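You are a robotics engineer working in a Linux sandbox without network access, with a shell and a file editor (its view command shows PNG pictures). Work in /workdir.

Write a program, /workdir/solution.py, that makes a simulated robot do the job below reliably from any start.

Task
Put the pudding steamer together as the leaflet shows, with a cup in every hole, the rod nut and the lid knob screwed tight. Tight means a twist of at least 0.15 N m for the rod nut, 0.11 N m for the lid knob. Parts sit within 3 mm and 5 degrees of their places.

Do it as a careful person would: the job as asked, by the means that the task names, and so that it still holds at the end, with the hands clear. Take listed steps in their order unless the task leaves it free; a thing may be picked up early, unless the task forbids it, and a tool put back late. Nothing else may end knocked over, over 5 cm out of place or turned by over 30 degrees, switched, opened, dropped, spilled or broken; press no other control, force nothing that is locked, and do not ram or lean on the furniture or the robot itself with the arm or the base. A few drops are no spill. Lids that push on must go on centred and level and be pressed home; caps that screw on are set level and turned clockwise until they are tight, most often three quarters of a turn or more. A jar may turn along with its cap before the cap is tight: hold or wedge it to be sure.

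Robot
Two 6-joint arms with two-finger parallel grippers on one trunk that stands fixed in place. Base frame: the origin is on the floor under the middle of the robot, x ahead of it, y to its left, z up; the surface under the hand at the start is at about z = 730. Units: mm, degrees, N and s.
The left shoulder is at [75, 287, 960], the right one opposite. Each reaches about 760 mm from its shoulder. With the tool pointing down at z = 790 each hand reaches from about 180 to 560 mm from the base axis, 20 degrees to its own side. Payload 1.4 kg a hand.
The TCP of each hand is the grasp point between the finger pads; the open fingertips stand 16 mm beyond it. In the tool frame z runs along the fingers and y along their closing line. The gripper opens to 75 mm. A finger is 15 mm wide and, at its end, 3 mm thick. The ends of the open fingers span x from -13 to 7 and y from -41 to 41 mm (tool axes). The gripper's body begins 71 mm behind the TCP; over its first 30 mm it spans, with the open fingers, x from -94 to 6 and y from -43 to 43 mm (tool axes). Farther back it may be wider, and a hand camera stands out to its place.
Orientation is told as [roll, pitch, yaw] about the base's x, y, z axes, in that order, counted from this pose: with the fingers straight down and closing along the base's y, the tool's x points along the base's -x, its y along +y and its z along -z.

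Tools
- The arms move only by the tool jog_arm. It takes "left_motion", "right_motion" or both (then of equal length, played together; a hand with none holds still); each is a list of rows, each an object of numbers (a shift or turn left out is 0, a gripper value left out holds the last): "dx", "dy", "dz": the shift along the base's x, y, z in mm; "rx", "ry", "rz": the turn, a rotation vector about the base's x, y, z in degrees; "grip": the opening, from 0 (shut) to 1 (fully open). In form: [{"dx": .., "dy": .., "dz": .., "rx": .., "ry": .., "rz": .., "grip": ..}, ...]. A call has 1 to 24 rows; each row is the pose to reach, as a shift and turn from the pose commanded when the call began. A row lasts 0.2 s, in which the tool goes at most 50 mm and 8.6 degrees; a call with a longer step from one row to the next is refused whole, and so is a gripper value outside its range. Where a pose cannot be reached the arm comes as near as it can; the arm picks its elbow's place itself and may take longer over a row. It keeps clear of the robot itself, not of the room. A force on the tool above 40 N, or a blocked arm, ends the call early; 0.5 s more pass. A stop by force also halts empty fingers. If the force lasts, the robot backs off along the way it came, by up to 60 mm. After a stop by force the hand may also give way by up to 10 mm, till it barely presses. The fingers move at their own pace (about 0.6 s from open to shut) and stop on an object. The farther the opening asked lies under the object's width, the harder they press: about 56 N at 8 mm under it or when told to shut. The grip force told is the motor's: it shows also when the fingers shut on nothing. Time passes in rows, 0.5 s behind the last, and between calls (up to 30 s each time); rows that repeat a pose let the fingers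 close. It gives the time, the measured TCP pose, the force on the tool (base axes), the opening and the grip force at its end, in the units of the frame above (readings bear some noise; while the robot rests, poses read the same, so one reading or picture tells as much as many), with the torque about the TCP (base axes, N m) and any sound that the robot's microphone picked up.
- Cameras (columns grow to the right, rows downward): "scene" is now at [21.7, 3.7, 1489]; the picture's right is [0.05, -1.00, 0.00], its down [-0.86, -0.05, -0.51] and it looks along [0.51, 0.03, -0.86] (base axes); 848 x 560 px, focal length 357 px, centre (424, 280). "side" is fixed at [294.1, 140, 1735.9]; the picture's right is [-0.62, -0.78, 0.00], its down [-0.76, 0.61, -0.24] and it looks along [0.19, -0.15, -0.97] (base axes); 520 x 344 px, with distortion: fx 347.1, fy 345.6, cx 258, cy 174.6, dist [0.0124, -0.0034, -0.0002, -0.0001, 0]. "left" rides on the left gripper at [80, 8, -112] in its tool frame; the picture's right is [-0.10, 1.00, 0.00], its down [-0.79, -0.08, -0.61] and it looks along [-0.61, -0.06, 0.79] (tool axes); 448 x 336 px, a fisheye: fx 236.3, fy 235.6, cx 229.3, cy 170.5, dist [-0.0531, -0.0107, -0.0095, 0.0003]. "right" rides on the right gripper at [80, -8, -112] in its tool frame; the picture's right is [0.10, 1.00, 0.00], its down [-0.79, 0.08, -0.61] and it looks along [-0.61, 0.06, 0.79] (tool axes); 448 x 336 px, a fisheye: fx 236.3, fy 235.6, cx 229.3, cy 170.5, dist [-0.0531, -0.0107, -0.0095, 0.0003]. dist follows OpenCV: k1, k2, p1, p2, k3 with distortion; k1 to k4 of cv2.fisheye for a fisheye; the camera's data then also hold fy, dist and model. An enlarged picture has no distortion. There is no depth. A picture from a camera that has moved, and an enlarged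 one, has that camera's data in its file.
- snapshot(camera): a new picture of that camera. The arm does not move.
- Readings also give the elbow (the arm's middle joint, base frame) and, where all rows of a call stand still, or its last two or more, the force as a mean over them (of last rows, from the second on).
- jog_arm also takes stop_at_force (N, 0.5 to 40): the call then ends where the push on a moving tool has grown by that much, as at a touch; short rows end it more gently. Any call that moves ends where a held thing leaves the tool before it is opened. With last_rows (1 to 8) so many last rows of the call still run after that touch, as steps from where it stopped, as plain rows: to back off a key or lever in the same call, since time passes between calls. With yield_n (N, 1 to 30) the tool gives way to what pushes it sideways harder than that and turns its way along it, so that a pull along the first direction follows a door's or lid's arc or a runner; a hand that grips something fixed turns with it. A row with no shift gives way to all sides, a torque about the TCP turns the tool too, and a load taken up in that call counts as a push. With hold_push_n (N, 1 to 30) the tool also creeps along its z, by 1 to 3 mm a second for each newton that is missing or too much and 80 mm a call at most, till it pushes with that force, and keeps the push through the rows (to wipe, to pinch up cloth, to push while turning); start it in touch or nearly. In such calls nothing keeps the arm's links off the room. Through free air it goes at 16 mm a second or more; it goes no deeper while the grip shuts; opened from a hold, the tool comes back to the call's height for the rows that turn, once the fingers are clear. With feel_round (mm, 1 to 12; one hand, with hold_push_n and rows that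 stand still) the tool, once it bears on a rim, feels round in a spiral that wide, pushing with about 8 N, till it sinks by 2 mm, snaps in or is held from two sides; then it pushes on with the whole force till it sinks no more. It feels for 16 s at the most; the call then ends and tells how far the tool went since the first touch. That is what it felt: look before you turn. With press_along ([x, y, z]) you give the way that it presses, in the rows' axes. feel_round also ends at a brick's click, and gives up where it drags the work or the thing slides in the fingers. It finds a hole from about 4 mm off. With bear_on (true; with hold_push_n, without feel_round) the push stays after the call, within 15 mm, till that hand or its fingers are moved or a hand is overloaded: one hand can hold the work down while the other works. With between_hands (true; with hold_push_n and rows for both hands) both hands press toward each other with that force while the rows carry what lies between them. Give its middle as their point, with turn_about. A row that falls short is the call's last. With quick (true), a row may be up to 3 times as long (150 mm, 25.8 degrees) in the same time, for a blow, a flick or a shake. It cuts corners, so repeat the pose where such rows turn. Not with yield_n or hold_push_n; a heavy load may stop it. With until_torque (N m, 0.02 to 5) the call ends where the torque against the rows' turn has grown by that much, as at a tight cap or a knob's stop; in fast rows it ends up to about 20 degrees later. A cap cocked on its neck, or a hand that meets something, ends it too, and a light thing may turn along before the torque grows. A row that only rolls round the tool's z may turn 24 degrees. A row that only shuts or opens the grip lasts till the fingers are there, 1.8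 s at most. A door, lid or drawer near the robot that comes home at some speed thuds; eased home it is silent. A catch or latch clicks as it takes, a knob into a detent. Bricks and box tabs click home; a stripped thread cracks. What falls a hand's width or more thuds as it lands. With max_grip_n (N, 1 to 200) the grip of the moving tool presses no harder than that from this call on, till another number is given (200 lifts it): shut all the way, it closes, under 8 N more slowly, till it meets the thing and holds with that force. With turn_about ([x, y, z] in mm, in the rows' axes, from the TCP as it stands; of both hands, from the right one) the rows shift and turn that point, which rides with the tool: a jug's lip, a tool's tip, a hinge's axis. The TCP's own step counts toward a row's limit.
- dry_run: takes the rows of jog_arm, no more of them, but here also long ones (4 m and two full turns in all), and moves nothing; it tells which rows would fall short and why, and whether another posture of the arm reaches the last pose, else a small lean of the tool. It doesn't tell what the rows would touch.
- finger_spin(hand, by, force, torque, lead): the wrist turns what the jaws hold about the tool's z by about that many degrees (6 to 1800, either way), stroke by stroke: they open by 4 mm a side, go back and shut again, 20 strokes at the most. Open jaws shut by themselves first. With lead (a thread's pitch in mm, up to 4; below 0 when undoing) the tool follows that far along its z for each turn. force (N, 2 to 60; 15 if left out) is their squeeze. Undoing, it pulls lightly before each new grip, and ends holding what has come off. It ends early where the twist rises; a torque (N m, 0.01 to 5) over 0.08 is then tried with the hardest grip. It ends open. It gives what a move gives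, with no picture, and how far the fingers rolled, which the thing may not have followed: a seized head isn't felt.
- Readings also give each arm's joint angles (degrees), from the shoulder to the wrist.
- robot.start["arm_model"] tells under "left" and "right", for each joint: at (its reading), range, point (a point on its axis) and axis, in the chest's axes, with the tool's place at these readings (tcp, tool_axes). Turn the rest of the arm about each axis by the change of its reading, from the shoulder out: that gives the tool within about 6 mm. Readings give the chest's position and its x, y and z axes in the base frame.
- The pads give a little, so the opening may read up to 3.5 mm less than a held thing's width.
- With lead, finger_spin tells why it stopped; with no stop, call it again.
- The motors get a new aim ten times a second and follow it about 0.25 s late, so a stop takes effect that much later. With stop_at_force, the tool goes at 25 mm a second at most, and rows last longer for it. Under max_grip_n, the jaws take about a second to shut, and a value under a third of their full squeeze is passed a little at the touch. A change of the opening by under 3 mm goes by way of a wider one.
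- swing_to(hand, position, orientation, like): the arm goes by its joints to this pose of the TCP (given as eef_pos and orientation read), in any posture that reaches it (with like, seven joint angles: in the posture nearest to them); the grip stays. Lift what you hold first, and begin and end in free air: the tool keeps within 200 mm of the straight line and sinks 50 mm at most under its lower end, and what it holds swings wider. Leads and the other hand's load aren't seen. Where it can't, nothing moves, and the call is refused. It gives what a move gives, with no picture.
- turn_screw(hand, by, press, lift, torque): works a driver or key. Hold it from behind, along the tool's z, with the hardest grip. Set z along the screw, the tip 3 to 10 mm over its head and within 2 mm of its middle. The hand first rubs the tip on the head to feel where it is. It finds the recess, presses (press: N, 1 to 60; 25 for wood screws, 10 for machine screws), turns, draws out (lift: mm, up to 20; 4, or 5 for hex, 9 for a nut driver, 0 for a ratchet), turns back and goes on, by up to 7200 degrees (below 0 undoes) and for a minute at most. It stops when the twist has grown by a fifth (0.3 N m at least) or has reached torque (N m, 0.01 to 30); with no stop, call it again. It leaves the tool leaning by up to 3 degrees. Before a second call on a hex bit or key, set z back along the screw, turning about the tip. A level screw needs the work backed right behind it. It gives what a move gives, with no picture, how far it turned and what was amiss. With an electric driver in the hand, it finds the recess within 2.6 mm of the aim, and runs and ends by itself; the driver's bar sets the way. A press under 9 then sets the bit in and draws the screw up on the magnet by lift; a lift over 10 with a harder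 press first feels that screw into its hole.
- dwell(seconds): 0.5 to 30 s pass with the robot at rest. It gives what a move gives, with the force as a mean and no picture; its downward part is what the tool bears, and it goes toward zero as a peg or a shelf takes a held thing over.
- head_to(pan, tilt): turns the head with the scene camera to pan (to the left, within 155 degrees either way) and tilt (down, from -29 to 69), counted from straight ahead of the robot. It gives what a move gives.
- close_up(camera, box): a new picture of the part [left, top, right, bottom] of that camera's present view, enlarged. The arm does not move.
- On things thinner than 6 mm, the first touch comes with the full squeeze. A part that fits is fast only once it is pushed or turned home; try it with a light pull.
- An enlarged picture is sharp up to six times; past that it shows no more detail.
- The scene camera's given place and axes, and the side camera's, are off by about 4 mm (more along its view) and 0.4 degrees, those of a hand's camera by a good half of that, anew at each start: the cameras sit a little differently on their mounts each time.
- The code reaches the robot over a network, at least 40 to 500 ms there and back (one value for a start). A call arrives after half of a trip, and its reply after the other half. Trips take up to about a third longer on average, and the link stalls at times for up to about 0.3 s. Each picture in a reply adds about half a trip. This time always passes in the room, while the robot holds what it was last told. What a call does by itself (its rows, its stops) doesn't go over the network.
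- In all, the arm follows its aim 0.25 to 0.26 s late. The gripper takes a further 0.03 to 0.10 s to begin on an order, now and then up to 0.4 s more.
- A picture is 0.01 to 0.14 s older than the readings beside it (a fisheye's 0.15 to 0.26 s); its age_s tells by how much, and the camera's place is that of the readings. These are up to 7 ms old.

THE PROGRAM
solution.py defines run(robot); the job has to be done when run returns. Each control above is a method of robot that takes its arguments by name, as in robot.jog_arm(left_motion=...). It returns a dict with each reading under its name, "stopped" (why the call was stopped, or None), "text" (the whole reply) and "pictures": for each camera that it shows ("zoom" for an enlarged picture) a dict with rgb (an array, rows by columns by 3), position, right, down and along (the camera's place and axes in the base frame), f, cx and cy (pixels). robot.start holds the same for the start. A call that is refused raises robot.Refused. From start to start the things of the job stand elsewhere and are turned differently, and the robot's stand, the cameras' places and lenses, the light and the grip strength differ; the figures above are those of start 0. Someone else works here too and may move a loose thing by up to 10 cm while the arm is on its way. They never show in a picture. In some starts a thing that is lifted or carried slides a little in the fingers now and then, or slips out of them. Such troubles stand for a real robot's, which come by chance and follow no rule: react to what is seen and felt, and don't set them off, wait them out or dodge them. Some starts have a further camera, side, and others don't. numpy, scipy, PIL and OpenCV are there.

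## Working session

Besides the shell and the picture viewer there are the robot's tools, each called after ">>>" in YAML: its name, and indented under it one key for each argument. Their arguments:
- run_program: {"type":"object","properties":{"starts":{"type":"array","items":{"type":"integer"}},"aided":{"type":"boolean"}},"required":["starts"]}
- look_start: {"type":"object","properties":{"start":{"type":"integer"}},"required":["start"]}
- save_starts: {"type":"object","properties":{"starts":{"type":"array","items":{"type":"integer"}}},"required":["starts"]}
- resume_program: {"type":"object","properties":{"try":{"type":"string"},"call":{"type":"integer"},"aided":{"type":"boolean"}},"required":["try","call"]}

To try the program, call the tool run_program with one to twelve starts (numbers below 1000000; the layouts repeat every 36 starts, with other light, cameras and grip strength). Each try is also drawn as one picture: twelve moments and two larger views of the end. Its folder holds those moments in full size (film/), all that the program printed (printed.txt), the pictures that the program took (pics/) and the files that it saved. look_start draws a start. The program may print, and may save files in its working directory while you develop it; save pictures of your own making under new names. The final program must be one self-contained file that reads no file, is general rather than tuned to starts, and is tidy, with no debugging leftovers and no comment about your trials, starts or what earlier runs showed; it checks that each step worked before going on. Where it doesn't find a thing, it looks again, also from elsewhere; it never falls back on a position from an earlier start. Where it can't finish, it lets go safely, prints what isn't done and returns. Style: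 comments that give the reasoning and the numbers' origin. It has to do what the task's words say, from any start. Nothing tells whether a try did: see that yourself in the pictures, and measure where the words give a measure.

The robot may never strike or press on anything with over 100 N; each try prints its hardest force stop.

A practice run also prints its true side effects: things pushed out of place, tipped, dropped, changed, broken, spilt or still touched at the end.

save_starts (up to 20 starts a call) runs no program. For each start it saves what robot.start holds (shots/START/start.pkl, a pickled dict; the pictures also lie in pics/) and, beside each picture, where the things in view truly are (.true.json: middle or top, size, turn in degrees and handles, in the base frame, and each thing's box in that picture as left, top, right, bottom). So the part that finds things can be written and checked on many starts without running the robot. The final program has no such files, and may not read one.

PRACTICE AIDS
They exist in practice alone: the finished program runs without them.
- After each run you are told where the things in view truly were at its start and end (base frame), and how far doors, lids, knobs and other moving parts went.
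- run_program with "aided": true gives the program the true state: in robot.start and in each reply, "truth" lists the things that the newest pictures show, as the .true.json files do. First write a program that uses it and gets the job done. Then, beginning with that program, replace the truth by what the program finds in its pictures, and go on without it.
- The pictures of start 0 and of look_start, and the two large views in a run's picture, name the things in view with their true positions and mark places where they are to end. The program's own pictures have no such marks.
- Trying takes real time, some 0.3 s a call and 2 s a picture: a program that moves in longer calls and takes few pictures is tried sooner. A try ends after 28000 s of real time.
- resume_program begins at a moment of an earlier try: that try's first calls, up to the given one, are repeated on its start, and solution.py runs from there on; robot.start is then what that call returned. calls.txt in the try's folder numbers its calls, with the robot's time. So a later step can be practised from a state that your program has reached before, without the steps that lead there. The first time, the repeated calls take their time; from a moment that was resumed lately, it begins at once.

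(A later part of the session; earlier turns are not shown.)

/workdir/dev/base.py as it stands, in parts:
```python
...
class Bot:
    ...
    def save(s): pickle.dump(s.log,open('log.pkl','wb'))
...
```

```bash
cd /workdir; cat runs/057_start9028/calls.txt | cut -c1-200 | awk 'NR>0' | wc -l; ls runs/057_start9028/pics | grep png | tr '\n' ' '; echo; cat src/s9_job.py
```

```text
907
000_left.png 000_right.png 000_scene.png 000_side.png 005_scene.png 006_zoom.png 007_zoom.png 008_zoom.png 009_zoom.png 012_left.png 013_zoom.png 014_left.png 016_left.png 019_left.png 023_right.png 024_zoom.png 025_right.png 027_right.png 030_right.png 034_left.png 035_zoom.png 039_left.png 040_zoom.png 044_left.png 045_zoom.png 050_left.png 051_zoom.png 053_left.png 054_zoom.png 060_left.png 061_zoom.png 068_left.png 069_zoom.png 074_right.png 075_zoom.png 078_right.png 079_zoom.png 083_right.png 084_zoom.png 087_right.png 093_right.png 094_zoom.png 098_left.png 099_zoom.png 105_left.png 106_zoom.png 114_left.png 115_zoom.png 118_left.png 119_zoom.png 123_left.png 124_zoom.png 128_left.png 129_zoom.png 133_left.png 134_zoom.png 137_left.png 138_zoom.png 146_left.png 147_zoom.png 151_left.png 152_zoom.png 156_scene.png 157_zoom.png 158_zoom.png 159_zoom.png 160_zoom.png 163_left.png 164_zoom.png 167_left.png 168_zoom.png 171_left.png 172_zoom.png 176_left.png 177_zoom.png 179_left.png 180_zoom.png 186_left.png 187_zoom.png 191_left.png 192_zoom.png 198_left.png 199_zoom.png 203_left.png 204_zoom.png 208_left.png 209_zoom.png 211_left.png 212_zoom.png 220_left.png 221_zoom.png 226_right.png 227_zoom.png 230_right.png 231_zoom.png 234_right.png 235_zoom.png 240_right.png 241_zoom.png 243_right.png 244_zoom.png 256_right.png 257_zoom.png 259_right.png 260_zoom.png 264_right.png 265_zoom.png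 268_right.png 269_zoom.png 275_right.png 276_zoom.png 279_right.png 280_zoom.png 291_right.png 292_zoom.png 294_right.png 295_zoom.png 299_right.png 300_zoom.png 302_right.png 303_zoom.png 306_right.png 307_zoom.png 310_right.png 311_zoom.png 314_right.png 315_zoom.png 318_left.png 319_zoom.png 323_left.png 325_zoom.png 328_left.png 329_zoom.png 333_left.png 334_zoom.png 336_left.png 337_zoom.png 345_left.png 346_zoom.png 348_left.png 349_zoom.png 352_left.png 353_zoom.png 356_left.png 357_zoom.png 361_left.png 362_zoom.png 364_left.png 365_zoom.png 372_left.png 373_zoom.png 375_left.png 376_zoom.png 380_left.png 381_zoom.png 385_left.png 386_zoom.png 389_left.png 390_zoom.png 392_left.png 393_zoom.png 399_left.png 400_zoom.png 404_right.png 405_zoom.png 411_right.png 412_zoom.png 415_right.png 416_zoom.png 420_right.png 421_zoom.png 423_right.png 424_zoom.png 438_right.png 439_zoom.png 444_right.png 445_zoom.png 453_right.png 454_zoom.png 458_right.png 459_zoom.png 463_right.png 464_zoom.png 467_right.png 468_zoom.png 473_right.png 474_zoom.png 484_right.png 485_zoom.png 495_right.png 496_zoom.png 505_right.png 506_zoom.png 516_right.png 517_zoom.png 526_right.png 527_zoom.png 537_right.png 538_zoom.png 547_right.png 548_zoom.png 558_right.png 559_zoom.png 568_right.png 569_zoom.png 578_right.png 579_zoom.png 589_right.png 590_zoom.png 599_right.png 600_zoom.png 610_right.png 611_zoom.png 620_right.png 621_zoom.png 631_right.png 632_zoom.png 641_right.png 642_zoom.png 651_right.png 652_zoom.png 662_right.png 663_zoom.png 673_right.png 674_right.png 675_zoom.png 678_right.png 679_zoom.png 681_right.png 682_zoom.png 685_right.png 686_zoom.png 688_right.png 689_zoom.png 692_right.png 693_zoom.png 695_right.png 696_zoom.png 698_right.png 699_zoom.png 702_right.png 703_zoom.png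 705_right.png 706_zoom.png 708_right.png 709_zoom.png 712_right.png 713_zoom.png 715_right.png 716_zoom.png 721_right.png 722_zoom.png 724_right.png 725_zoom.png 728_right.png 729_zoom.png 731_right.png 732_zoom.png 734_right.png 735_zoom.png 737_right.png 738_zoom.png 741_right.png 742_zoom.png 745_left.png 746_zoom.png 750_left.png 751_zoom.png 755_left.png 756_zoom.png 761_left.png 762_zoom.png 764_left.png 765_zoom.png 769_left.png 770_zoom.png 777_left.png 778_zoom.png 781_right.png 782_zoom.png 787_right.png 788_zoom.png 791_right.png 792_zoom.png 797_right.png 798_zoom.png 801_right.png 802_zoom.png 809_right.png 810_zoom.png 814_right.png 815_zoom.png 817_right.png 818_zoom.png 822_right.png 823_zoom.png 831_right.png 832_zoom.png 841_right.png 842_zoom.png 850_right.png 851_zoom.png 859_right.png 860_zoom.png 868_right.png 869_zoom.png 878_right.png 879_zoom.png 887_right.png 888_zoom.png 896_right.png 897_zoom.png 906_right.png 907_zoom.png 915_right.png 916_zoom.png 924_right.png 925_zoom.png 933_right.png 934_zoom.png 943_right.png 944_zoom.png 958_right.png 959_zoom.png 962_scene.png 963_zoom.png 964_zoom.png 965_zoom.png 966_zoom.png 
# ======================================================================================
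# The job: the leaflet's steps, one after the other, with a fresh look after any trouble.
# ======================================================================================

MOST_TRIES = 12  # moves in a row that get the job no further; a seat takes three at most if all goes well
MOST_PULLS = 8


class Job:
    def __init__(self, robot):
        self.link = Link(robot)
        self.scene = Scene(self.link)
        self.hands = Hands(self.link, self.scene)
        self.pulls, self.sure = 0, False

    def left_to_do(self):
        return [seat for seat in self.scene.seats if not seat.done]

    def clear_hands(self):
        for arm in self.hands.arms:
            self.hands.loosen(arm)
            self.hands.park(arm)

    def take_stock(self):
        """Find everything anew, and empty the hands."""
        scene, hands = self.scene, self.hands
        self.clear_hands()
        if scene.camera is None:
            self.link.call("head_to", pan=0, tilt=55)
        scene.survey([arm.held for arm in hands.arms if arm.held])
        for arm in hands.arms:
            hands.put_aside(arm)
            if not arm.calibrated:
                hands.calibrate(arm)
        hands.look_round()
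        self.sure = True

    def draw_near(self):
        hands, planner = self.hands, self.hands.planner
        while self.pulls < MOST_PULLS and length(pull := planner.pull()):
            self.pulls += 1
            for part in planner.in_way(pull):
                move = planner.clearing(part, pull)
                hands.pick(part, move)
                hands.set_down(move)
            if not planner.in_way(pull):
                hands.pull_pan(pull)

    def step(self, seat):
        """Do the next thing that a seat needs."""
        hands = self.hands
        if seat.part:
            hands.screw(seat)
            return
        clear = not any(map(self.scene.in_pan, self.scene.loose()))
        if clear and seat.name not in ("footed tier", "knob"):  # the tiers stand in the open pan, and can be pinched
            self.draw_near()
            if seat.name == "lid":  # turning the nut has pushed the tiers about in the pan, and the lid will hide them
                hands.inspect_stack()
            hands.centre_tiers(OFF_CENTRE if seat.name == "lid" else 2 * OFF_CENTRE)
            if seat.name == "nut":  # it will lock the tiers to each other
                hands.line_up_tiers()
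        move, part = hands.planner.choose(seat)
        hands.pick(part, move)
        if seat.name == "lid" and not clear:  # it has come to rest askew, and may have pushed the tiers
            hands.put_aside(move.arm)
        elif move.goal is None:
            hands.put(move.arm, seat)
        else:
            hands.set_down(move)

    def give_up(self):
        """Put down what is still held, and draw the hands back."""
        for arm in self.hands.arms:
            for deed in (self.hands.loosen, self.hands.put_aside, self.hands.let_go_if_low, self.hands.park):
                try:
                    deed(arm)
                except Trouble as trouble:
                    print(f"While clearing the {arm.name} hand: {trouble}.")
        print("Not done: " + (", ".join(seat.name for seat in self.left_to_do()) or "the last check") + ".")

    def run(self):
        planner, tries, least_left = self.hands.planner, 0, len(LEAFLET)
        while tries < MOST_TRIES:
            try:
                if not self.sure or not self.left_to_do():
                    self.take_stock()
                if not self.left_to_do():
                    print("The steamer is put together.")
                    return
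                self.step(self.left_to_do()[0])
            except Trouble as trouble:
                print(f"Setback: {trouble}.")
                self.sure = False
                planner.failures += [planner.attempt] if planner.attempt else []
            tries, planner.attempt = tries + 1, None
            if len(self.left_to_do()) < least_left:
                tries, least_left, planner.failures = 0, len(self.left_to_do()), []
        self.give_up()


def run(robot):
    Job(robot).run()
```

View /workdir/runs/057_start9028/film.png

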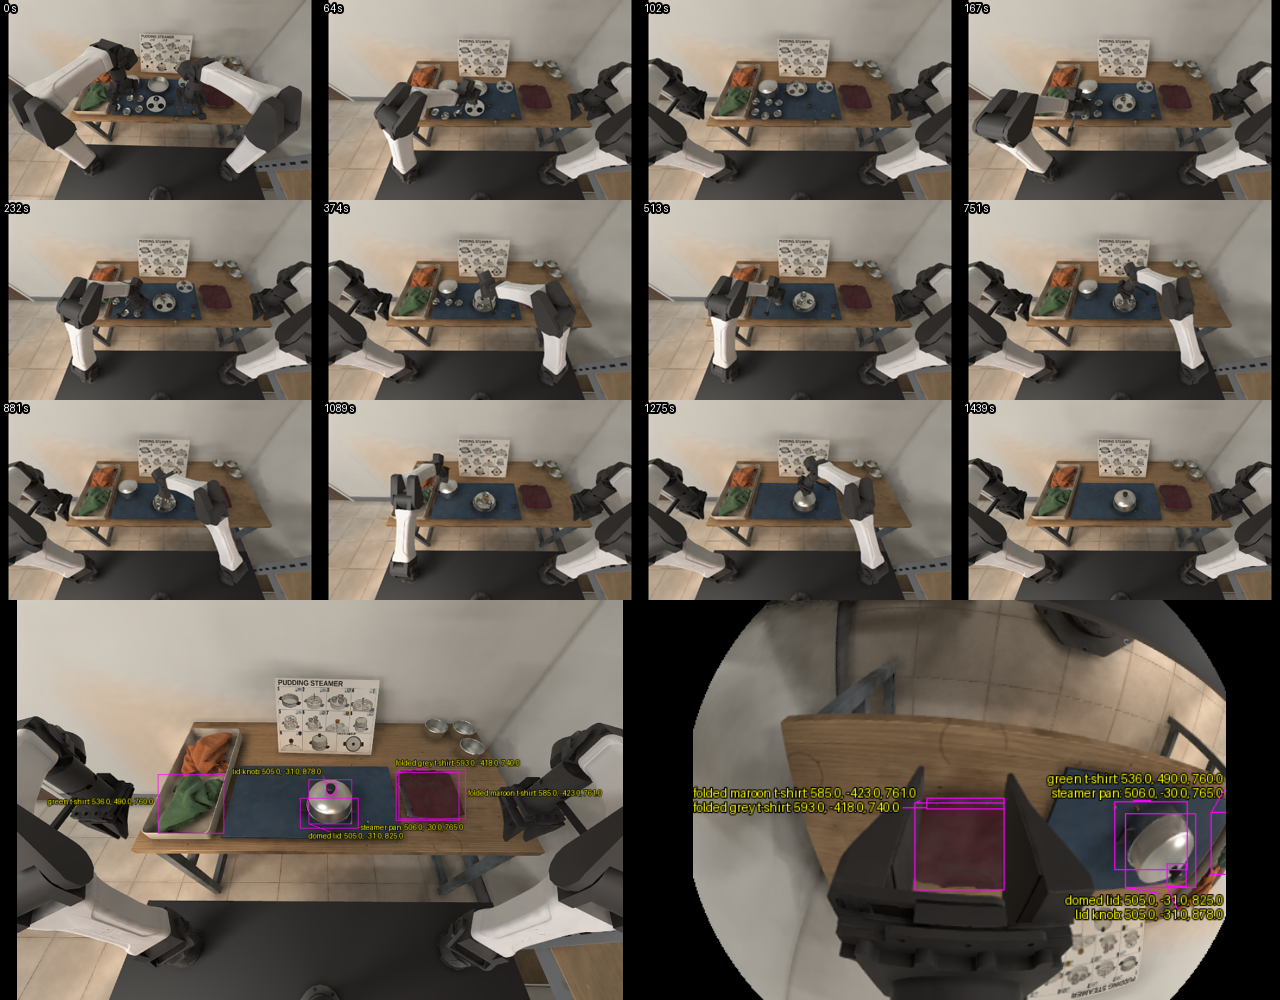

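```bash
cd /workdir; python3 - <<'E'
from PIL import Image, ImageDraw
import os
d='runs/057_start9028/pics/'
ids=[424,439,445,454,468,485,569,652,663,675,679,682,686,693,699,706,713,716,722,729,735,738,742,765]
W,H=320,240
im=Image.new('RGB',(W*6,H*4))
for i,n in enumerate(ids):
    p=Image.open(d+f'{n:03d}_zoom.png').convert('RGB').resize((W,H))
    ImageDraw.Draw(p).text((4,4),str(n),fill=(255,255,0))
    im.paste(p,((i%6)*W,(i//6)*H))
im.save('/tmp/m9028.png')
E
grep -n "def centre_tiers" -A75 src/s8_hands.py; grep -n "def line_up_tiers" -A45 src/s8_hands.py
```

```text
492:    def centre_tiers(self, tolerance):
493-        def within(distance, angle):
494-            return length(self.tiers_off()[:2]) < distance and length(self.tiers_off()[3:]) < angle
495-
496-        for _ in range(4):
497-            if within(tolerance, 3):
498-                return
499-            arm = self.take_stack(self.tiers_off())
500-            self.see_stack(arm, 1.5)
501-            self.shift_tiers(arm)
502-        if not within(tolerance + 0.8, 4):
503-            raise Trouble(f"the tiers stand {length(self.tiers_off()[:2]):.1f} mm off the pan's middle "
504-                          f"and lean by {lean_of(self.scene.one('footed tier').pose):.0f} degrees")
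505-
506-    def line_up_tiers(self):
507-        """Turn the flat tier till its cups are over those below. It turns freely on the rod, and a cup serves as its crank."""
508-        tier, out_of_line = self.scene.one("flat tier"), self.scene.out_of_line
509-        for _ in range(4):
510-            if abs(out_of_line()) < OUT_OF_LINE:
511-                return
512-            cup, arm, hold = self.planner.crank(out_of_line())
513-            self.approach(arm, cup, hold)
514-            self.pinch(arm, "cup", HANDLING["cup"].squeeze)
515-            for _ in range(5):
516-                self.see_stack(arm, 2)
517-                start, angle = arm.true_pose(arm.target), out_of_line()
518-                if abs(angle) < OUT_OF_LINE / 2:
519-                    break
520-                arm.follow(arm.postures([turned(start, rz(share * angle), tier.place()) for share in (0.25, 0.5, 0.75, 1)]), 5.0)
521-                self.scene.move_load(tier, turned(tier.pose, rz(angle), tier.place()))
522-            self.leave_stack(arm, 2)
523-        if abs(out_of_line()) > OUT_OF_LINE + 1:
524-            raise Trouble(f"the flat tier is {abs(out_of_line()):.0f} degrees out of line with the footed tier")
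525-
526-    # ---- after trouble ----
527-
528-    @staticmethod
529-    def loosen(arm):
530-        """Forget a part that has left the fingers, and let go of what has to stay where it is."""
531-        if arm.held and abs(arm.opening() - HANDLING[arm.held.name].width) < 4.5:
532-            return
533-        arm.held = None
534-        if arm.pose()[2, 3] < TABLE + 190:
535-            arm.slide(arm.pose())
536-            arm.grip(min(arm.opening() + 10, 66) if arm.reading("gripper_force") > 3 else arm.opening())
537-
538-    def put_aside(self, arm):
539-        """Put what an arm holds down on the board, upright if it can."""
540-        if not arm.held:
541-            return
542-        spots = self.planner.spots(arm, arm.held.name, [])
543-        for lying in (False, True):
544-            for move in self.planner.set_downs(arm, arm.held.name, arm.held.pose, spots, lying):
545-                return self.set_down(move)
546-        raise Trouble(f"there is no room to put the {arm.held.name} down")
547-
548-    def let_go_if_low(self, arm):
549-        """Release a part that has been stopped on its way down: it then rests on whatever stopped it."""
550-        if arm.held and carry(arm.pose(), arm.held.skin())[:, 2].min() < TABLE + 60:
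551-            self.let_go(arm, arm.pose() @ arm.held.pose, wide_opening(arm.held.name))
506:    def line_up_tiers(self):
507-        """Turn the flat tier till its cups are over those below. It turns freely on the rod, and a cup serves as its crank."""
508-        tier, out_of_line = self.scene.one("flat tier"), self.scene.out_of_line
509-        for _ in range(4):
510-            if abs(out_of_line()) < OUT_OF_LINE:
511-                return
512-            cup, arm, hold = self.planner.crank(out_of_line())
513-            self.approach(arm, cup, hold)
514-            self.pinch(arm, "cup", HANDLING["cup"].squeeze)
515-            for _ in range(5):
516-                self.see_stack(arm, 2)
517-                start, angle = arm.true_pose(arm.target), out_of_line()
518-                if abs(angle) < OUT_OF_LINE / 2:
519-                    break
520-                arm.follow(arm.postures([turned(start, rz(share * angle), tier.place()) for share in (0.25, 0.5, 0.75, 1)]), 5.0)
521-                self.scene.move_load(tier, turned(tier.pose, rz(angle), tier.place()))
522-            self.leave_stack(arm, 2)
523-        if abs(out_of_line()) > OUT_OF_LINE + 1:
524-            raise Trouble(f"the flat tier is {abs(out_of_line()):.0f} degrees out of line with the footed tier")
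525-
526-    # ---- after trouble ----
527-
528-    @staticmethod
529-    def loosen(arm):
530-        """Forget a part that has left the fingers, and let go of what has to stay where it is."""
531-        if arm.held and abs(arm.opening() - HANDLING[arm.held.name].width) < 4.5:
532-            return
533-        arm.held = None
534-        if arm.pose()[2, 3] < TABLE + 190:
535-            arm.slide(arm.pose())
536-            arm.grip(min(arm.opening() + 10, 66) if arm.reading("gripper_force") > 3 else arm.opening())
537-
538-    def put_aside(self, arm):
539-        """Put what an arm holds down on the board, upright if it can."""
540-        if not arm.held:
541-            return
542-        spots = self.planner.spots(arm, arm.held.name, [])
543-        for lying in (False, True):
544-            for move in self.planner.set_downs(arm, arm.held.name, arm.held.pose, spots, lying):
545-                return self.set_down(move)
546-        raise Trouble(f"there is no room to put the {arm.held.name} down")
547-
548-    def let_go_if_low(self, arm):
549-        """Release a part that has been stopped on its way down: it then rests on whatever stopped it."""
550-        if arm.held and carry(arm.pose(), arm.held.skin())[:, 2].min() < TABLE + 60:
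551-            self.let_go(arm, arm.pose() @ arm.held.pose, wide_opening(arm.held.name))
```

View /tmp/m9028.png

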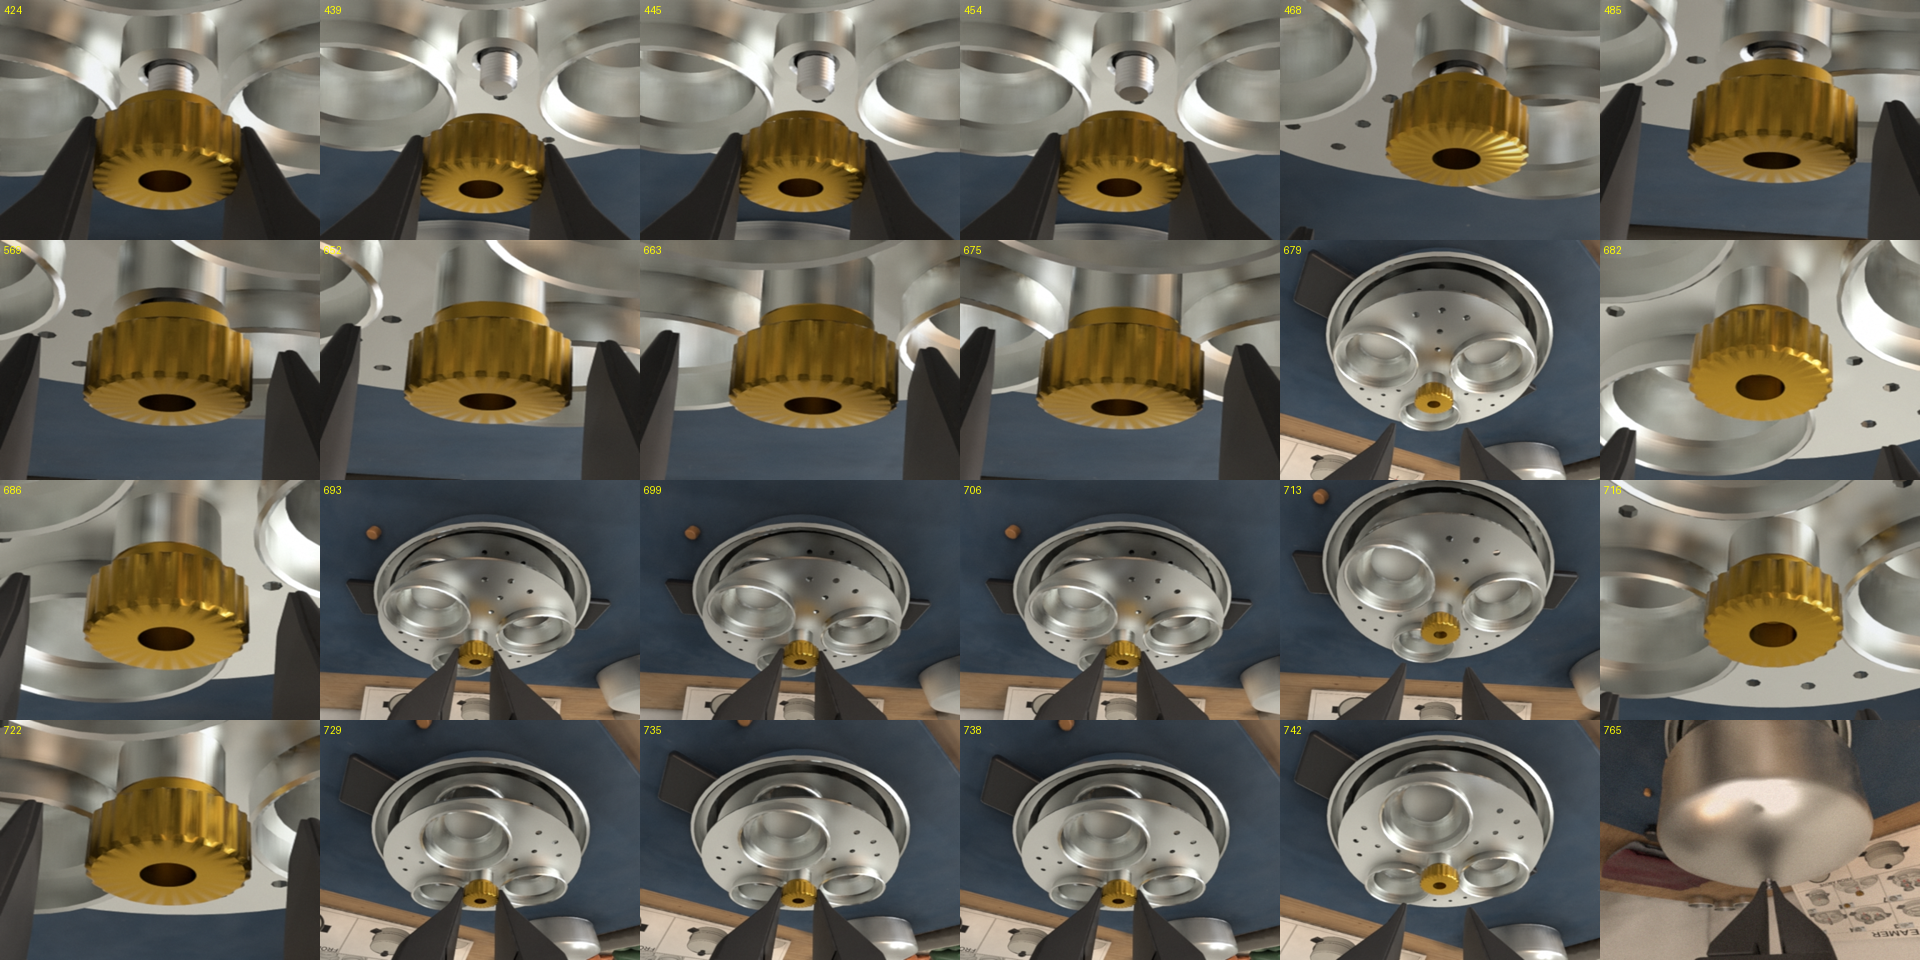

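```bash
cd /workdir; sed -n 395,504p src/s8_hands.py; cat dev/yaws2.py | head -60
```

```text
    @staticmethod
    def tighten(arm, tool, half, push, wanted):
        """One stroke in short steps, pressing hard. Returns where it ended, and the twist as a median of its last four steps."""
        arm.slide(tool(half), press=push)
        twists = [0] * 3
        for aside in np.arange(half - 10, -half - 1, -10):
            arm.follow(arm.postures([tool(aside)]), press=push)
            twists.append(arm.reading("torque")[2])
            if np.median(twists[-4:]) > wanted + TWIST_MARGIN:
                break
        return aside, np.median(twists[-4:])

    # ---- moving the stack ----

    def stack_grip(self, move):
        """The handle for the tiers, which is their rod or the nut on it, and an arm and a hold that can make this step with them."""
        fitted = {part.name: part for part in self.scene.stack()}
        handle = fitted.get("nut", fitted["footed tier"])
        rise = 13 * ("flat tier" in fitted and "nut" not in fitted)  # the flat tier's hub leaves only the rod's end free

        def strain(option):
            tools = [nudged(handle.pose, share * move) @ inverse(option[1]) for share in (0.5, 1)]
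            return max(self.planner.strain(option[0], tool, narrow_opening(handle.name), 40, spare=self.scene.stack()) for tool in tools)

        for _, (arm, hold) in self.planner.grips(handle, strain, rise=rise):
            return handle, arm, hold
        raise Trouble("no arm can move the tiers")

    def take_stack(self, move):
        handle, arm, hold = self.stack_grip(move)
        self.approach(arm, handle, hold)
        self.pinch(arm, handle.name, 200)
        return arm

    def leave_stack(self, arm, play, press=0.0):
        arm.grip(arm.opening() + 12, press=press)
        arm.slide(shifted(arm.pose(), 35 * UP), 8.0)
        self.see_stack(arm, play)

    def inspect_stack(self):
        handle, arm, hold = self.stack_grip(np.zeros(6))
        self.make_way(arm)
        self.travel(arm, shifted(handle.pose @ inverse(hold), 35 * UP), wide_opening(handle.name))
        self.see_stack(arm, 2)

    def see_stack(self, arm, play):
        """Look at the pan and the tiers. Tiers that stand on their feet meet two thirds or more of their
        edges as drawn; those that have caught on the pan's ledge lean by 4 degrees or more, and meet under half."""
        pan, tier = self.scene.one("pan"), self.scene.one("footed tier")
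        load, pictures = self.scene.load_of(tier), self.pictures(arm, pan.skin())
        fit = self.locate(arm, pictures, self.scene.play(play))
        if any(fit.support(part) < 0.6 for part in load if part.name.endswith("tier") and fit.count(part) > 60):
            fit = self.locate(arm, pictures, self.scene.play(play) + [Freedom(load, [2, 2, 3, 4, 4, 0], tier.middle())])
        if fit.support(pan) < 0.45:
            raise Trouble("the pan is not where it was expected")
        if lean_of(tier.pose) < 2:
            self.scene.move_load(tier, pose(rz(yaw_of(tier)), np.r_[tier.middle()[:2], self.scene.seats[0].place()[2]]))

    def pull_pan(self, pull):
        """Slide the pan over the board by the footed tier, which bears against its wall."""
        arm = self.take_stack(np.r_[pull, 0, 0, 0])
        start, pan = arm.pose(), self.scene.one("pan")
        try:
            arm.slide(shifted(start, pull), 10.0, press=2)
            arm.slide(shifted(start, pull - arm.miss()[:3] * [1, 1, 0]), 10.0, press=2)  # the drag holds the hand back
        finally:
            self.scene.move_load(pan, shifted(pan.pose, (arm.pose() - start)[:3, 3] * [1, 1, 0]))
            pan.pose[:2, 3] = (self.scene.one("footed tier").place() - 3 * unit(pull))[:2]  # it trails by the tier's play
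        arm.slide(arm.pose())
        self.leave_stack(arm, 3)

    def tiers_off(self):
        """The step that stands the tiers in the pan's middle and, once the nut is on, turns them as the leaflet shows
        them: with a cup square to the handles. That turn is clockwise, so as not to undo the nut."""
        tier, pan = self.scene.one("footed tier"), self.scene.one("pan")
        angle = wrap(yaw_of(pan) + 30 - yaw_of(tier) + 22, 60) - 22 if any(part.name == "nut" for part in self.scene.stack()) else 0
        return step_between(tier.pose, pose(rz(yaw_of(tier) + angle), self.scene.seats[0].place()))

    def shift_tiers(self, arm):
        """Take the weight off the pinched tiers and stand them in their place. They have to stay below the pan's ledge,
        8 mm up, or they may catch on it; so the hand only bobs by 4 mm, to loosen its joints, till it sees them there."""
        tier = self.scene.one("footed tier")
        start, step = arm.pose(), self.tiers_off()
        weight = sum(0.9 if part.name.endswith("tier") else 0.15 for part in self.scene.load_of(tier))  # in N, by the force readings
        # Tiers that have caught on the ledge are drawn off it before they sink.
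        tools = [nudged(start, step * ([share] * 2 + [share ** 8] + [share] * 3), tier.place()) for share in np.linspace(0, 1, 9)]
        arm.follow(arm.postures([shifted(tool, 2 * UP) for tool in tools]), press=-weight)
        self.scene.move_load(tier, nudged(tier.pose, step))
        for _ in range(6):
            arm.follow(arm.postures([shifted(tools[-1], rise * UP) for rise in (2.5, 2.5, 0.5, -1.5)]), press=-weight)
            self.see_stack(arm, 1.5)
            off = self.tiers_off()
            if (length(off[:2]) < 0.8 and abs(off[5]) < 2) or lean_of(tier.pose) > 2:
                break
            arm.aim = nudged(arm.aim, -0.7 * off * [1, 1, 0, 0, 0, 1])
        self.leave_stack(arm, 1.5, -weight)

    def centre_tiers(self, tolerance):
        def within(distance, angle):
            return length(self.tiers_off()[:2]) < distance and length(self.tiers_off()[3:]) < angle

        for _ in range(4):
            if within(tolerance, 3):
                return
            arm = self.take_stack(self.tiers_off())
            self.see_stack(arm, 1.5)
            self.shift_tiers(arm)
        if not within(tolerance + 0.8, 4):
            raise Trouble(f"the tiers stand {length(self.tiers_off()[:2]):.1f} mm off the pan's middle "
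                          f"and lean by {lean_of(self.scene.one('footed tier').pose):.0f} degrees")
from lib import *
import glob
for d in sys.argv[1:]:
    last=None; print(d)
    for f in sorted(glob.glob(f'/workdir/runs/{d}/*locate.pkl')+glob.glob(f'/workdir/runs/{d}/*head_picture.pkl')):
        a=load(f); P={n:p for n,_,p,_ in a['parts']}
        if not a['truth'] or 'flat tier' not in P or 'pan' not in P or level_distance(P['flat tier'][:3,3],P['pan'][:3,3])>10: continue
        T={NAMES.get(t['name']):t for t in a['truth']}
        if not all(k in T for k in('pan','flat tier','footed tier')): continue
        e=[heading(P[k][:3,0]) for k in ('footed tier','flat tier')]; t=[T['footed tier']['yaw']+90,T['flat tier']['yaw']+90]
        v=np.array([wrap(e[0]-t[0],120),wrap(e[1]-t[1],120),wrap(t[1]-t[0],120)])
        if last is None or abs(v-last).max()>1.6: print(' ',os.path.basename(f)[:4],'err footed %.1f flat %.1f | true diff %.0f | true footed %.0f'%(*v,wrap(t[0],120))); last=v
```

```bash
cd /workdir; sed -n 630,705p runs/057_start9028/calls.txt | cut -c1-170; nproc
```

```text
630 1016.8 s close_up
631 1019.0 s jog_arm
632 1020.6 s jog_arm
633 1020.7 s snapshot
634 1020.9 s close_up
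635 1022.6 s jog_arm
636 1022.7 s snapshot
637 1022.9 s close_up
638 1025.8 s jog_arm
639 1027.4 s jog_arm
640 1027.4 s snapshot
641 1027.6 s close_up
642 1029.5 s jog_arm
643 1029.6 s snapshot
644 1029.8 s close_up
645 1031.7 s jog_arm
646 1031.8 s snapshot
647 1031.9 s close_up
648 1033.9 s jog_arm
649 1033.9 s snapshot
650 1034.1 s close_up
651 1036.0 s jog_arm
652 1036.1 s snapshot
653 1036.2 s close_up
654 1038.2 s jog_arm
655 1038.2 s snapshot
656 1038.4 s close_up
657 1040.1 s jog_arm
658 1042.1 s jog_arm
659 1042.2 s snapshot
660 1042.4 s close_up
661 1045.6 s jog_arm
662 1045.7 s snapshot
663 1045.9 s close_up
664 1048.2 s jog_arm
665 1050.6 s jog_arm
666 1053.0 s jog_arm
667 1054.6 s jog_arm
668 1054.7 s snapshot
669 1054.8 s close_up
670 1056.6 s jog_arm
671 1056.7 s snapshot
672 1056.8 s close_up
673 1059.7 s jog_arm
674 1061.3 s jog_arm
675 1061.4 s snapshot
676 1061.5 s close_up
677 1063.5 s jog_arm
678 1063.5 s snapshot
679 1063.7 s close_up
680 1065.6 s jog_arm
681 1065.7 s snapshot
682 1065.8 s close_up
683 1067.8 s jog_arm
684 1067.9 s snapshot
685 1068.0 s close_up
686 1069.8 s jog_arm
687 1071.8 s jog_arm
688 1071.8 s snapshot
689 1072.0 s close_up
690 1077.0 s jog_arm
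691 1081.5 s jog_arm
692 1081.5 s snapshot
693 1081.7 s close_up
694 1083.4 s jog_arm
695 1085.2 s jog_arm
696 1086.8 s jog_arm
697 1086.9 s snapshot
698 1087.1 s close_up
699 1088.6 s jog_arm
700 1090.6 s jog_arm
701 1090.7 s snapshot
702 1090.9 s close_up
703 1096.4 s jog_arm
704 1097.4 s jog_arm
705 1099.2 s jog_arm
2
```

```bash
cd /workdir; cat dev/endoff.py | head -40; cat dev/lib.py | head -70; cat runs/057_start9028/pics/742_zoom.json; ls runs/057_start9028/pics | grep -v "png$" | head -3; grep -n "^def \|^class \|    def " src/s3_vision.py
```

```text
from lib import *
import glob
for d in sorted(sum([glob.glob(f'/workdir/runs/{p}*') for p in sys.argv[1:]],[])):
    L=open(d+'/log.txt').read().split('\n'); c=[int(l.split()[0]) for l in L if 'seat 10 lid' in l]
    if not c: continue
    last=None; print(d[-12:],'lid step',c,'pick',[int(l.split()[0]) for l in L if ' pick lid' in l],'knob',[int(l.split()[0]) for l in L if 'seat 11' in l])
    for f in sorted(glob.glob(d+'/*locate.pkl')):
        if int(os.path.basename(f)[:4])<c[0]: continue
        a=load(f); T={NAMES.get(t['name']):np.array(t['centre'][:2]) for t in a['truth']}; P={n:p[:2,3] for n,_,p,_ in a['parts']}
        if 'pan' in T and 'footed tier' in T:
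            v=T['footed tier']-T['pan']
            if last is None or (v!=last).any(): print('   ',os.path.basename(f)[:4],'true',v,'est',P['footed tier']-P['pan'],'pan',T['pan'])
            last=v
# loads the sections of the solution into this namespace
import glob as _g, pickle, time, sys, os
for _f in sorted(_g.glob('/workdir/src/s[0-9]*.py')):
    exec(compile(open(_f).read(),_f,'exec'))
np.set_printoptions(precision=2,suppress=True,linewidth=170)
from PIL import Image
NAMES={'steamer pan':'pan','footed tier':'footed tier','spacer tube':'tube','flat tier':'flat tier','pudding cup':'cup','domed lid':'lid','rod nut':'nut','lid knob':'knob','steamer board':'board'}
def load(f): return pickle.load(open(f,'rb'))
def truth_parts(truth):
    out=[]
    for t in truth:
        n=NAMES.get(t['name'])
        if not n: continue
        c=np.array(t['centre'],float); z=t['foot_top_z'][0]
        if n=='board': b=Body(pose(rz(t['yaw']+90),[c[0],c[1],742]),n)
        else: b=Body(pose(rz(t['yaw']+(90 if 'tier' in n else 0)),[c[0],c[1],z]),n)
        b.tilt=t['tilt']; b.centre=c; out.append(b)
    return out
def overlay(fit,k=0,sc=1.0,crop=None,r=1.0):
    v=fit.views[k]; im=cv2.resize(np.uint8(np.clip(v['picture'].rgb,0,255)),None,fx=sc,fy=sc,interpolation=cv2.INTER_CUBIC)
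    met=v.get('met',np.ones(len(v['pixels']),bool))
    for (u,w),m in zip(v['pixels'],met):
        cv2.circle(im,(int((u+.5)*sc*16-8),int((w+.5)*sc*16-8)),int(16*r),(0,255,0) if m else (255,0,0),-1,cv2.LINE_AA,4)
    if crop is not None:
        u,w=((v['pixels'].min(0)+v['pixels'].max(0))/2*sc).astype(int); im=np.array(Image.fromarray(im).crop((u-crop//2,w-crop//2,u+crop//2,w+crop//2)))
    return im
def sheet(ims,cols,out='/tmp/m.png',labels=None):
    w=max(i.shape[1] for i in ims);h=max(i.shape[0] for i in ims); W=np.zeros((h*(-(-len(ims)//cols)),w*cols,3),np.uint8)
    for k,i in enumerate(ims):
        W[k//cols*h:k//cols*h+i.shape[0],k%cols*w:k%cols*w+i.shape[1]]=i
        if labels: cv2.putText(W,str(labels[k]),(k%cols*w+3,k//cols*h+13),cv2.FONT_HERSHEY_SIMPLEX,.45,(255,255,0),1,cv2.LINE_AA)
    Image.fromarray(W).save(out)
def section(pic,cam,frame,rmax,z0,z1,sc=10):
    """resample a picture on the axial plane of a part that faces the camera"""
    loc=carry(inverse(frame),cam[:3,3]); e=toward(heading(loc)+90)
    r,z=np.meshgrid(np.arange(-rmax,rmax,1/sc),np.arange(z1,z0,-1/sc))
    im=sample(pic.rgb,pic.project(carry(inverse(cam)@frame,r[...,None]*e+z[...,None]*UP)))
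    return im
{"position": [411.2, -91.5, 963.8], "right": [-0.552, 0.8338, -0.0105], "down": [0.436, 0.2992, 0.8488], "along": [0.7108, 0.4639, -0.5287], "f": 358.5, "cx": 218.9, "cy": 388.3, "age_s": 0.188}000_left.json
000_right.json
000_scene.json
6:class Picture:
9:    def __init__(self, data):
25:    def slopes_of(tones, blur):
29:    def field(self, level):
43:    def project(self, points):
53:    def inside(self, pixels, margin=3):
57:def sample(image, pixels):
62:class Freedom:
65:    def __init__(self, bodies, basis, pivot=None):
72:class Fit:
76:    def __init__(self, pictures, camera, parts, freedoms, screens=(), minor=()):
84:    def pose_of(self, body, minor=True):
92:    def draw(self):
127:    def score(self, steps, blur, shading=1.0):
144:    def search(self):
176:    def match(view, reach):
193:    def refine(self, reaches=(5, 3.5, 2.5, 2, 2)):
218:    def count(self, part):
221:    def support(self, part):
```

```bash
cd /workdir; grep -n "def locate" -A42 src/s8_hands.py; grep -n "def play" -A22 src/s6_scene.py; grep -n "def pictures" -A16 src/s8_hands.py
```

```text
53:    def locate(self, arm, pictures, freedoms=()):
54-        """Fit the camera to all known parts, and move those that have a freedom to where they are seen."""
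55-        tool, before, slopes = arm.expect()
56-        camera = Body(tool @ arm.mount)
57-        screens = [Body(tool, shape=Gripper(arm.opening()))]
58-        if arm.held:
59-            screens.append(Body(tool @ arm.held.pose, arm.held.name))
60-        parts = [self.scene.board] + self.scene.parts
61-        root = np.linalg.cholesky(before)
62-        fit = Fit(pictures, camera, parts, [Freedom([camera] + screens, root, tool[:3, 3]), *freedoms], screens,
63-                  [Freedom([part], part.doubt, part.middle()) for part in parts]).search().refine()
64-        if sum(fit.count(part) for part in parts if fit.support(part) > 0.5) < min(40, sum(map(fit.count, parts)) / 2 - 5):
65-            raise Trouble(f"the {arm.name} hand's camera does not show what was expected")
66-        arm.learn(slopes, before, root @ fit.state[:6], root @ fit.spread[:6, :6] @ root.T)
67-        for part in parts:
68-            part.pose = fit.pose_of(part, minor=False)
69-        return fit
70-
71-    def look_at(self, arm, part, doubt, play=1.0):
72-        """See where a part at rest is and, if it is on the steamer, how that has moved."""
73-        freedoms = self.scene.play(play) * self.scene.in_pan(part) + [Freedom([part], doubt, part.middle())]
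74-        support = self.locate(arm, self.pictures(arm, part.skin()), freedoms).support(part)
75-        if support < 0.45:
76-            raise Trouble(f"the {part.name} is not where it was expected: {support:.0%} of its edges are seen")
77-
78-    def inspect_held(self, arm, pictures):
79-        """Fit the pose of the held part in the tool's axes, searching wider if it has slid in the fingers. The lid's
80-        mirroring wall misleads about its lean by up to 2 degrees, so it is taken to hang as before unless it has swung farther."""
81-        held, fingers = arm.held, Body(np.eye(4), shape=Gripper(arm.opening()))
82-        if abs(arm.opening() - HANDLING[held.name].width) > 4.5:
83-            raise Trouble(f"the {held.name} has left the fingers")
84-        screens = [fingers] + [Body(inverse(arm.pose()) @ pan.pose, "pan") for pan in self.scene.stack()[:1]]
85-
86-        def fitted(slide, pitch):
87-            roll = 0.2 if held.name == "lid" else 1.5
88-            freedom = Freedom([held], [slide, 0.7, slide, roll, pitch, roll], PINCH)
89-            return Fit(pictures, Body(arm.mount), [held], [freedom], screens).search().refine()
90-
91-        fit = fitted(2, 3)
92-        for scale in (2.5, 4):
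93-            if fit.support(held) < 0.65 and (wider := fitted(2 * scale, 3 * scale)).support(held) > fit.support(held) + 0.05:
94-                fit = wider
95-        if fit.support(held) < 0.35:
97:    def play(self, scale=1.0):
98-        """How the pan and the parts in it may have slid and turned at a touch. What is hidden is taken to have stayed:
99-        of the tiers, only the upper one shows its turn, and the nut ties the lower one to it."""
100-        fitted = {part.name for part in self.stack()}
101-        doubts = {"pan": (1, 0), "lid": (1, 0)} if "lid" in fitted else {"pan": (1, 0), "footed tier": (1.5, 2.2)}
102-        if "flat tier" in fitted and "nut" not in fitted:
103-            doubts.update({"footed tier": (1.5, 0), "flat tier": (0, 2.2)})
104-        handles = [Freedom([pan], [0, 0, 0, 0, 0, scale]) for pan in self.stack()[:1]]  # they show the pan's turn only roughly
105-        return [Freedom(self.load_of(self.one(name)), scale * np.array([shift, shift, 0, 0, 0, angle]))
106-                for name, (shift, angle) in doubts.items() if name in fitted] + handles
107-
108-    def out_of_line(self):
109-        """The turn that brings the flat tier's holes over those below, and 1.5 degrees more: the nut will drag it back by so much."""
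110-        return wrap(yaw_of(self.one("footed tier")) + 1.5 - yaw_of(self.one("flat tier")), 120)
111-
112-    def in_pan(self, part):
113-        pan = self.one("pan")
114-        return bool(level_distance(part.middle(), pan.place()) < pan.shape.radius)
115-
116-    # ---- room ----
117-
118-    def ground(self, points, margin=1.0):
119-        """The height of what lies under these points: the board, the table, or nothing in front of it."""
27:    def pictures(self, arm, focus=()):
28-        """A picture of the hand's camera and, if points are given, an enlarged one that holds them.
29-        The joints sometimes creep on for a second after a move, and the pictures are then taken again."""
30-        for _ in range(5):
31-            before = arm.read()
32-            pictures = [Picture(self.link.snapshot(arm.name))]
33-            pixels = pictures[0].project(carry(inverse(arm.pose() @ arm.mount), np.reshape(focus, (-1, 3))))
34-            pixels = pixels[pictures[0].inside(pixels, -40)]
35-            if len(pixels):
36-                half = np.clip(np.ptp(pixels, axis=0).max() / 2 + 12, 38, 130)
37-                middle = np.clip((pixels.min(0) + pixels.max(0)) / 2, half, [447 - half, 335 - half])
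38-                pictures.append(Picture(self.link.close_up(arm.name, np.r_[middle - half, middle + half])))
39-            if length(step_between(before, arm.read())) < 0.3:
40-                break
41-        return pictures
42-
43-    def find_fingers(self, arm):
```

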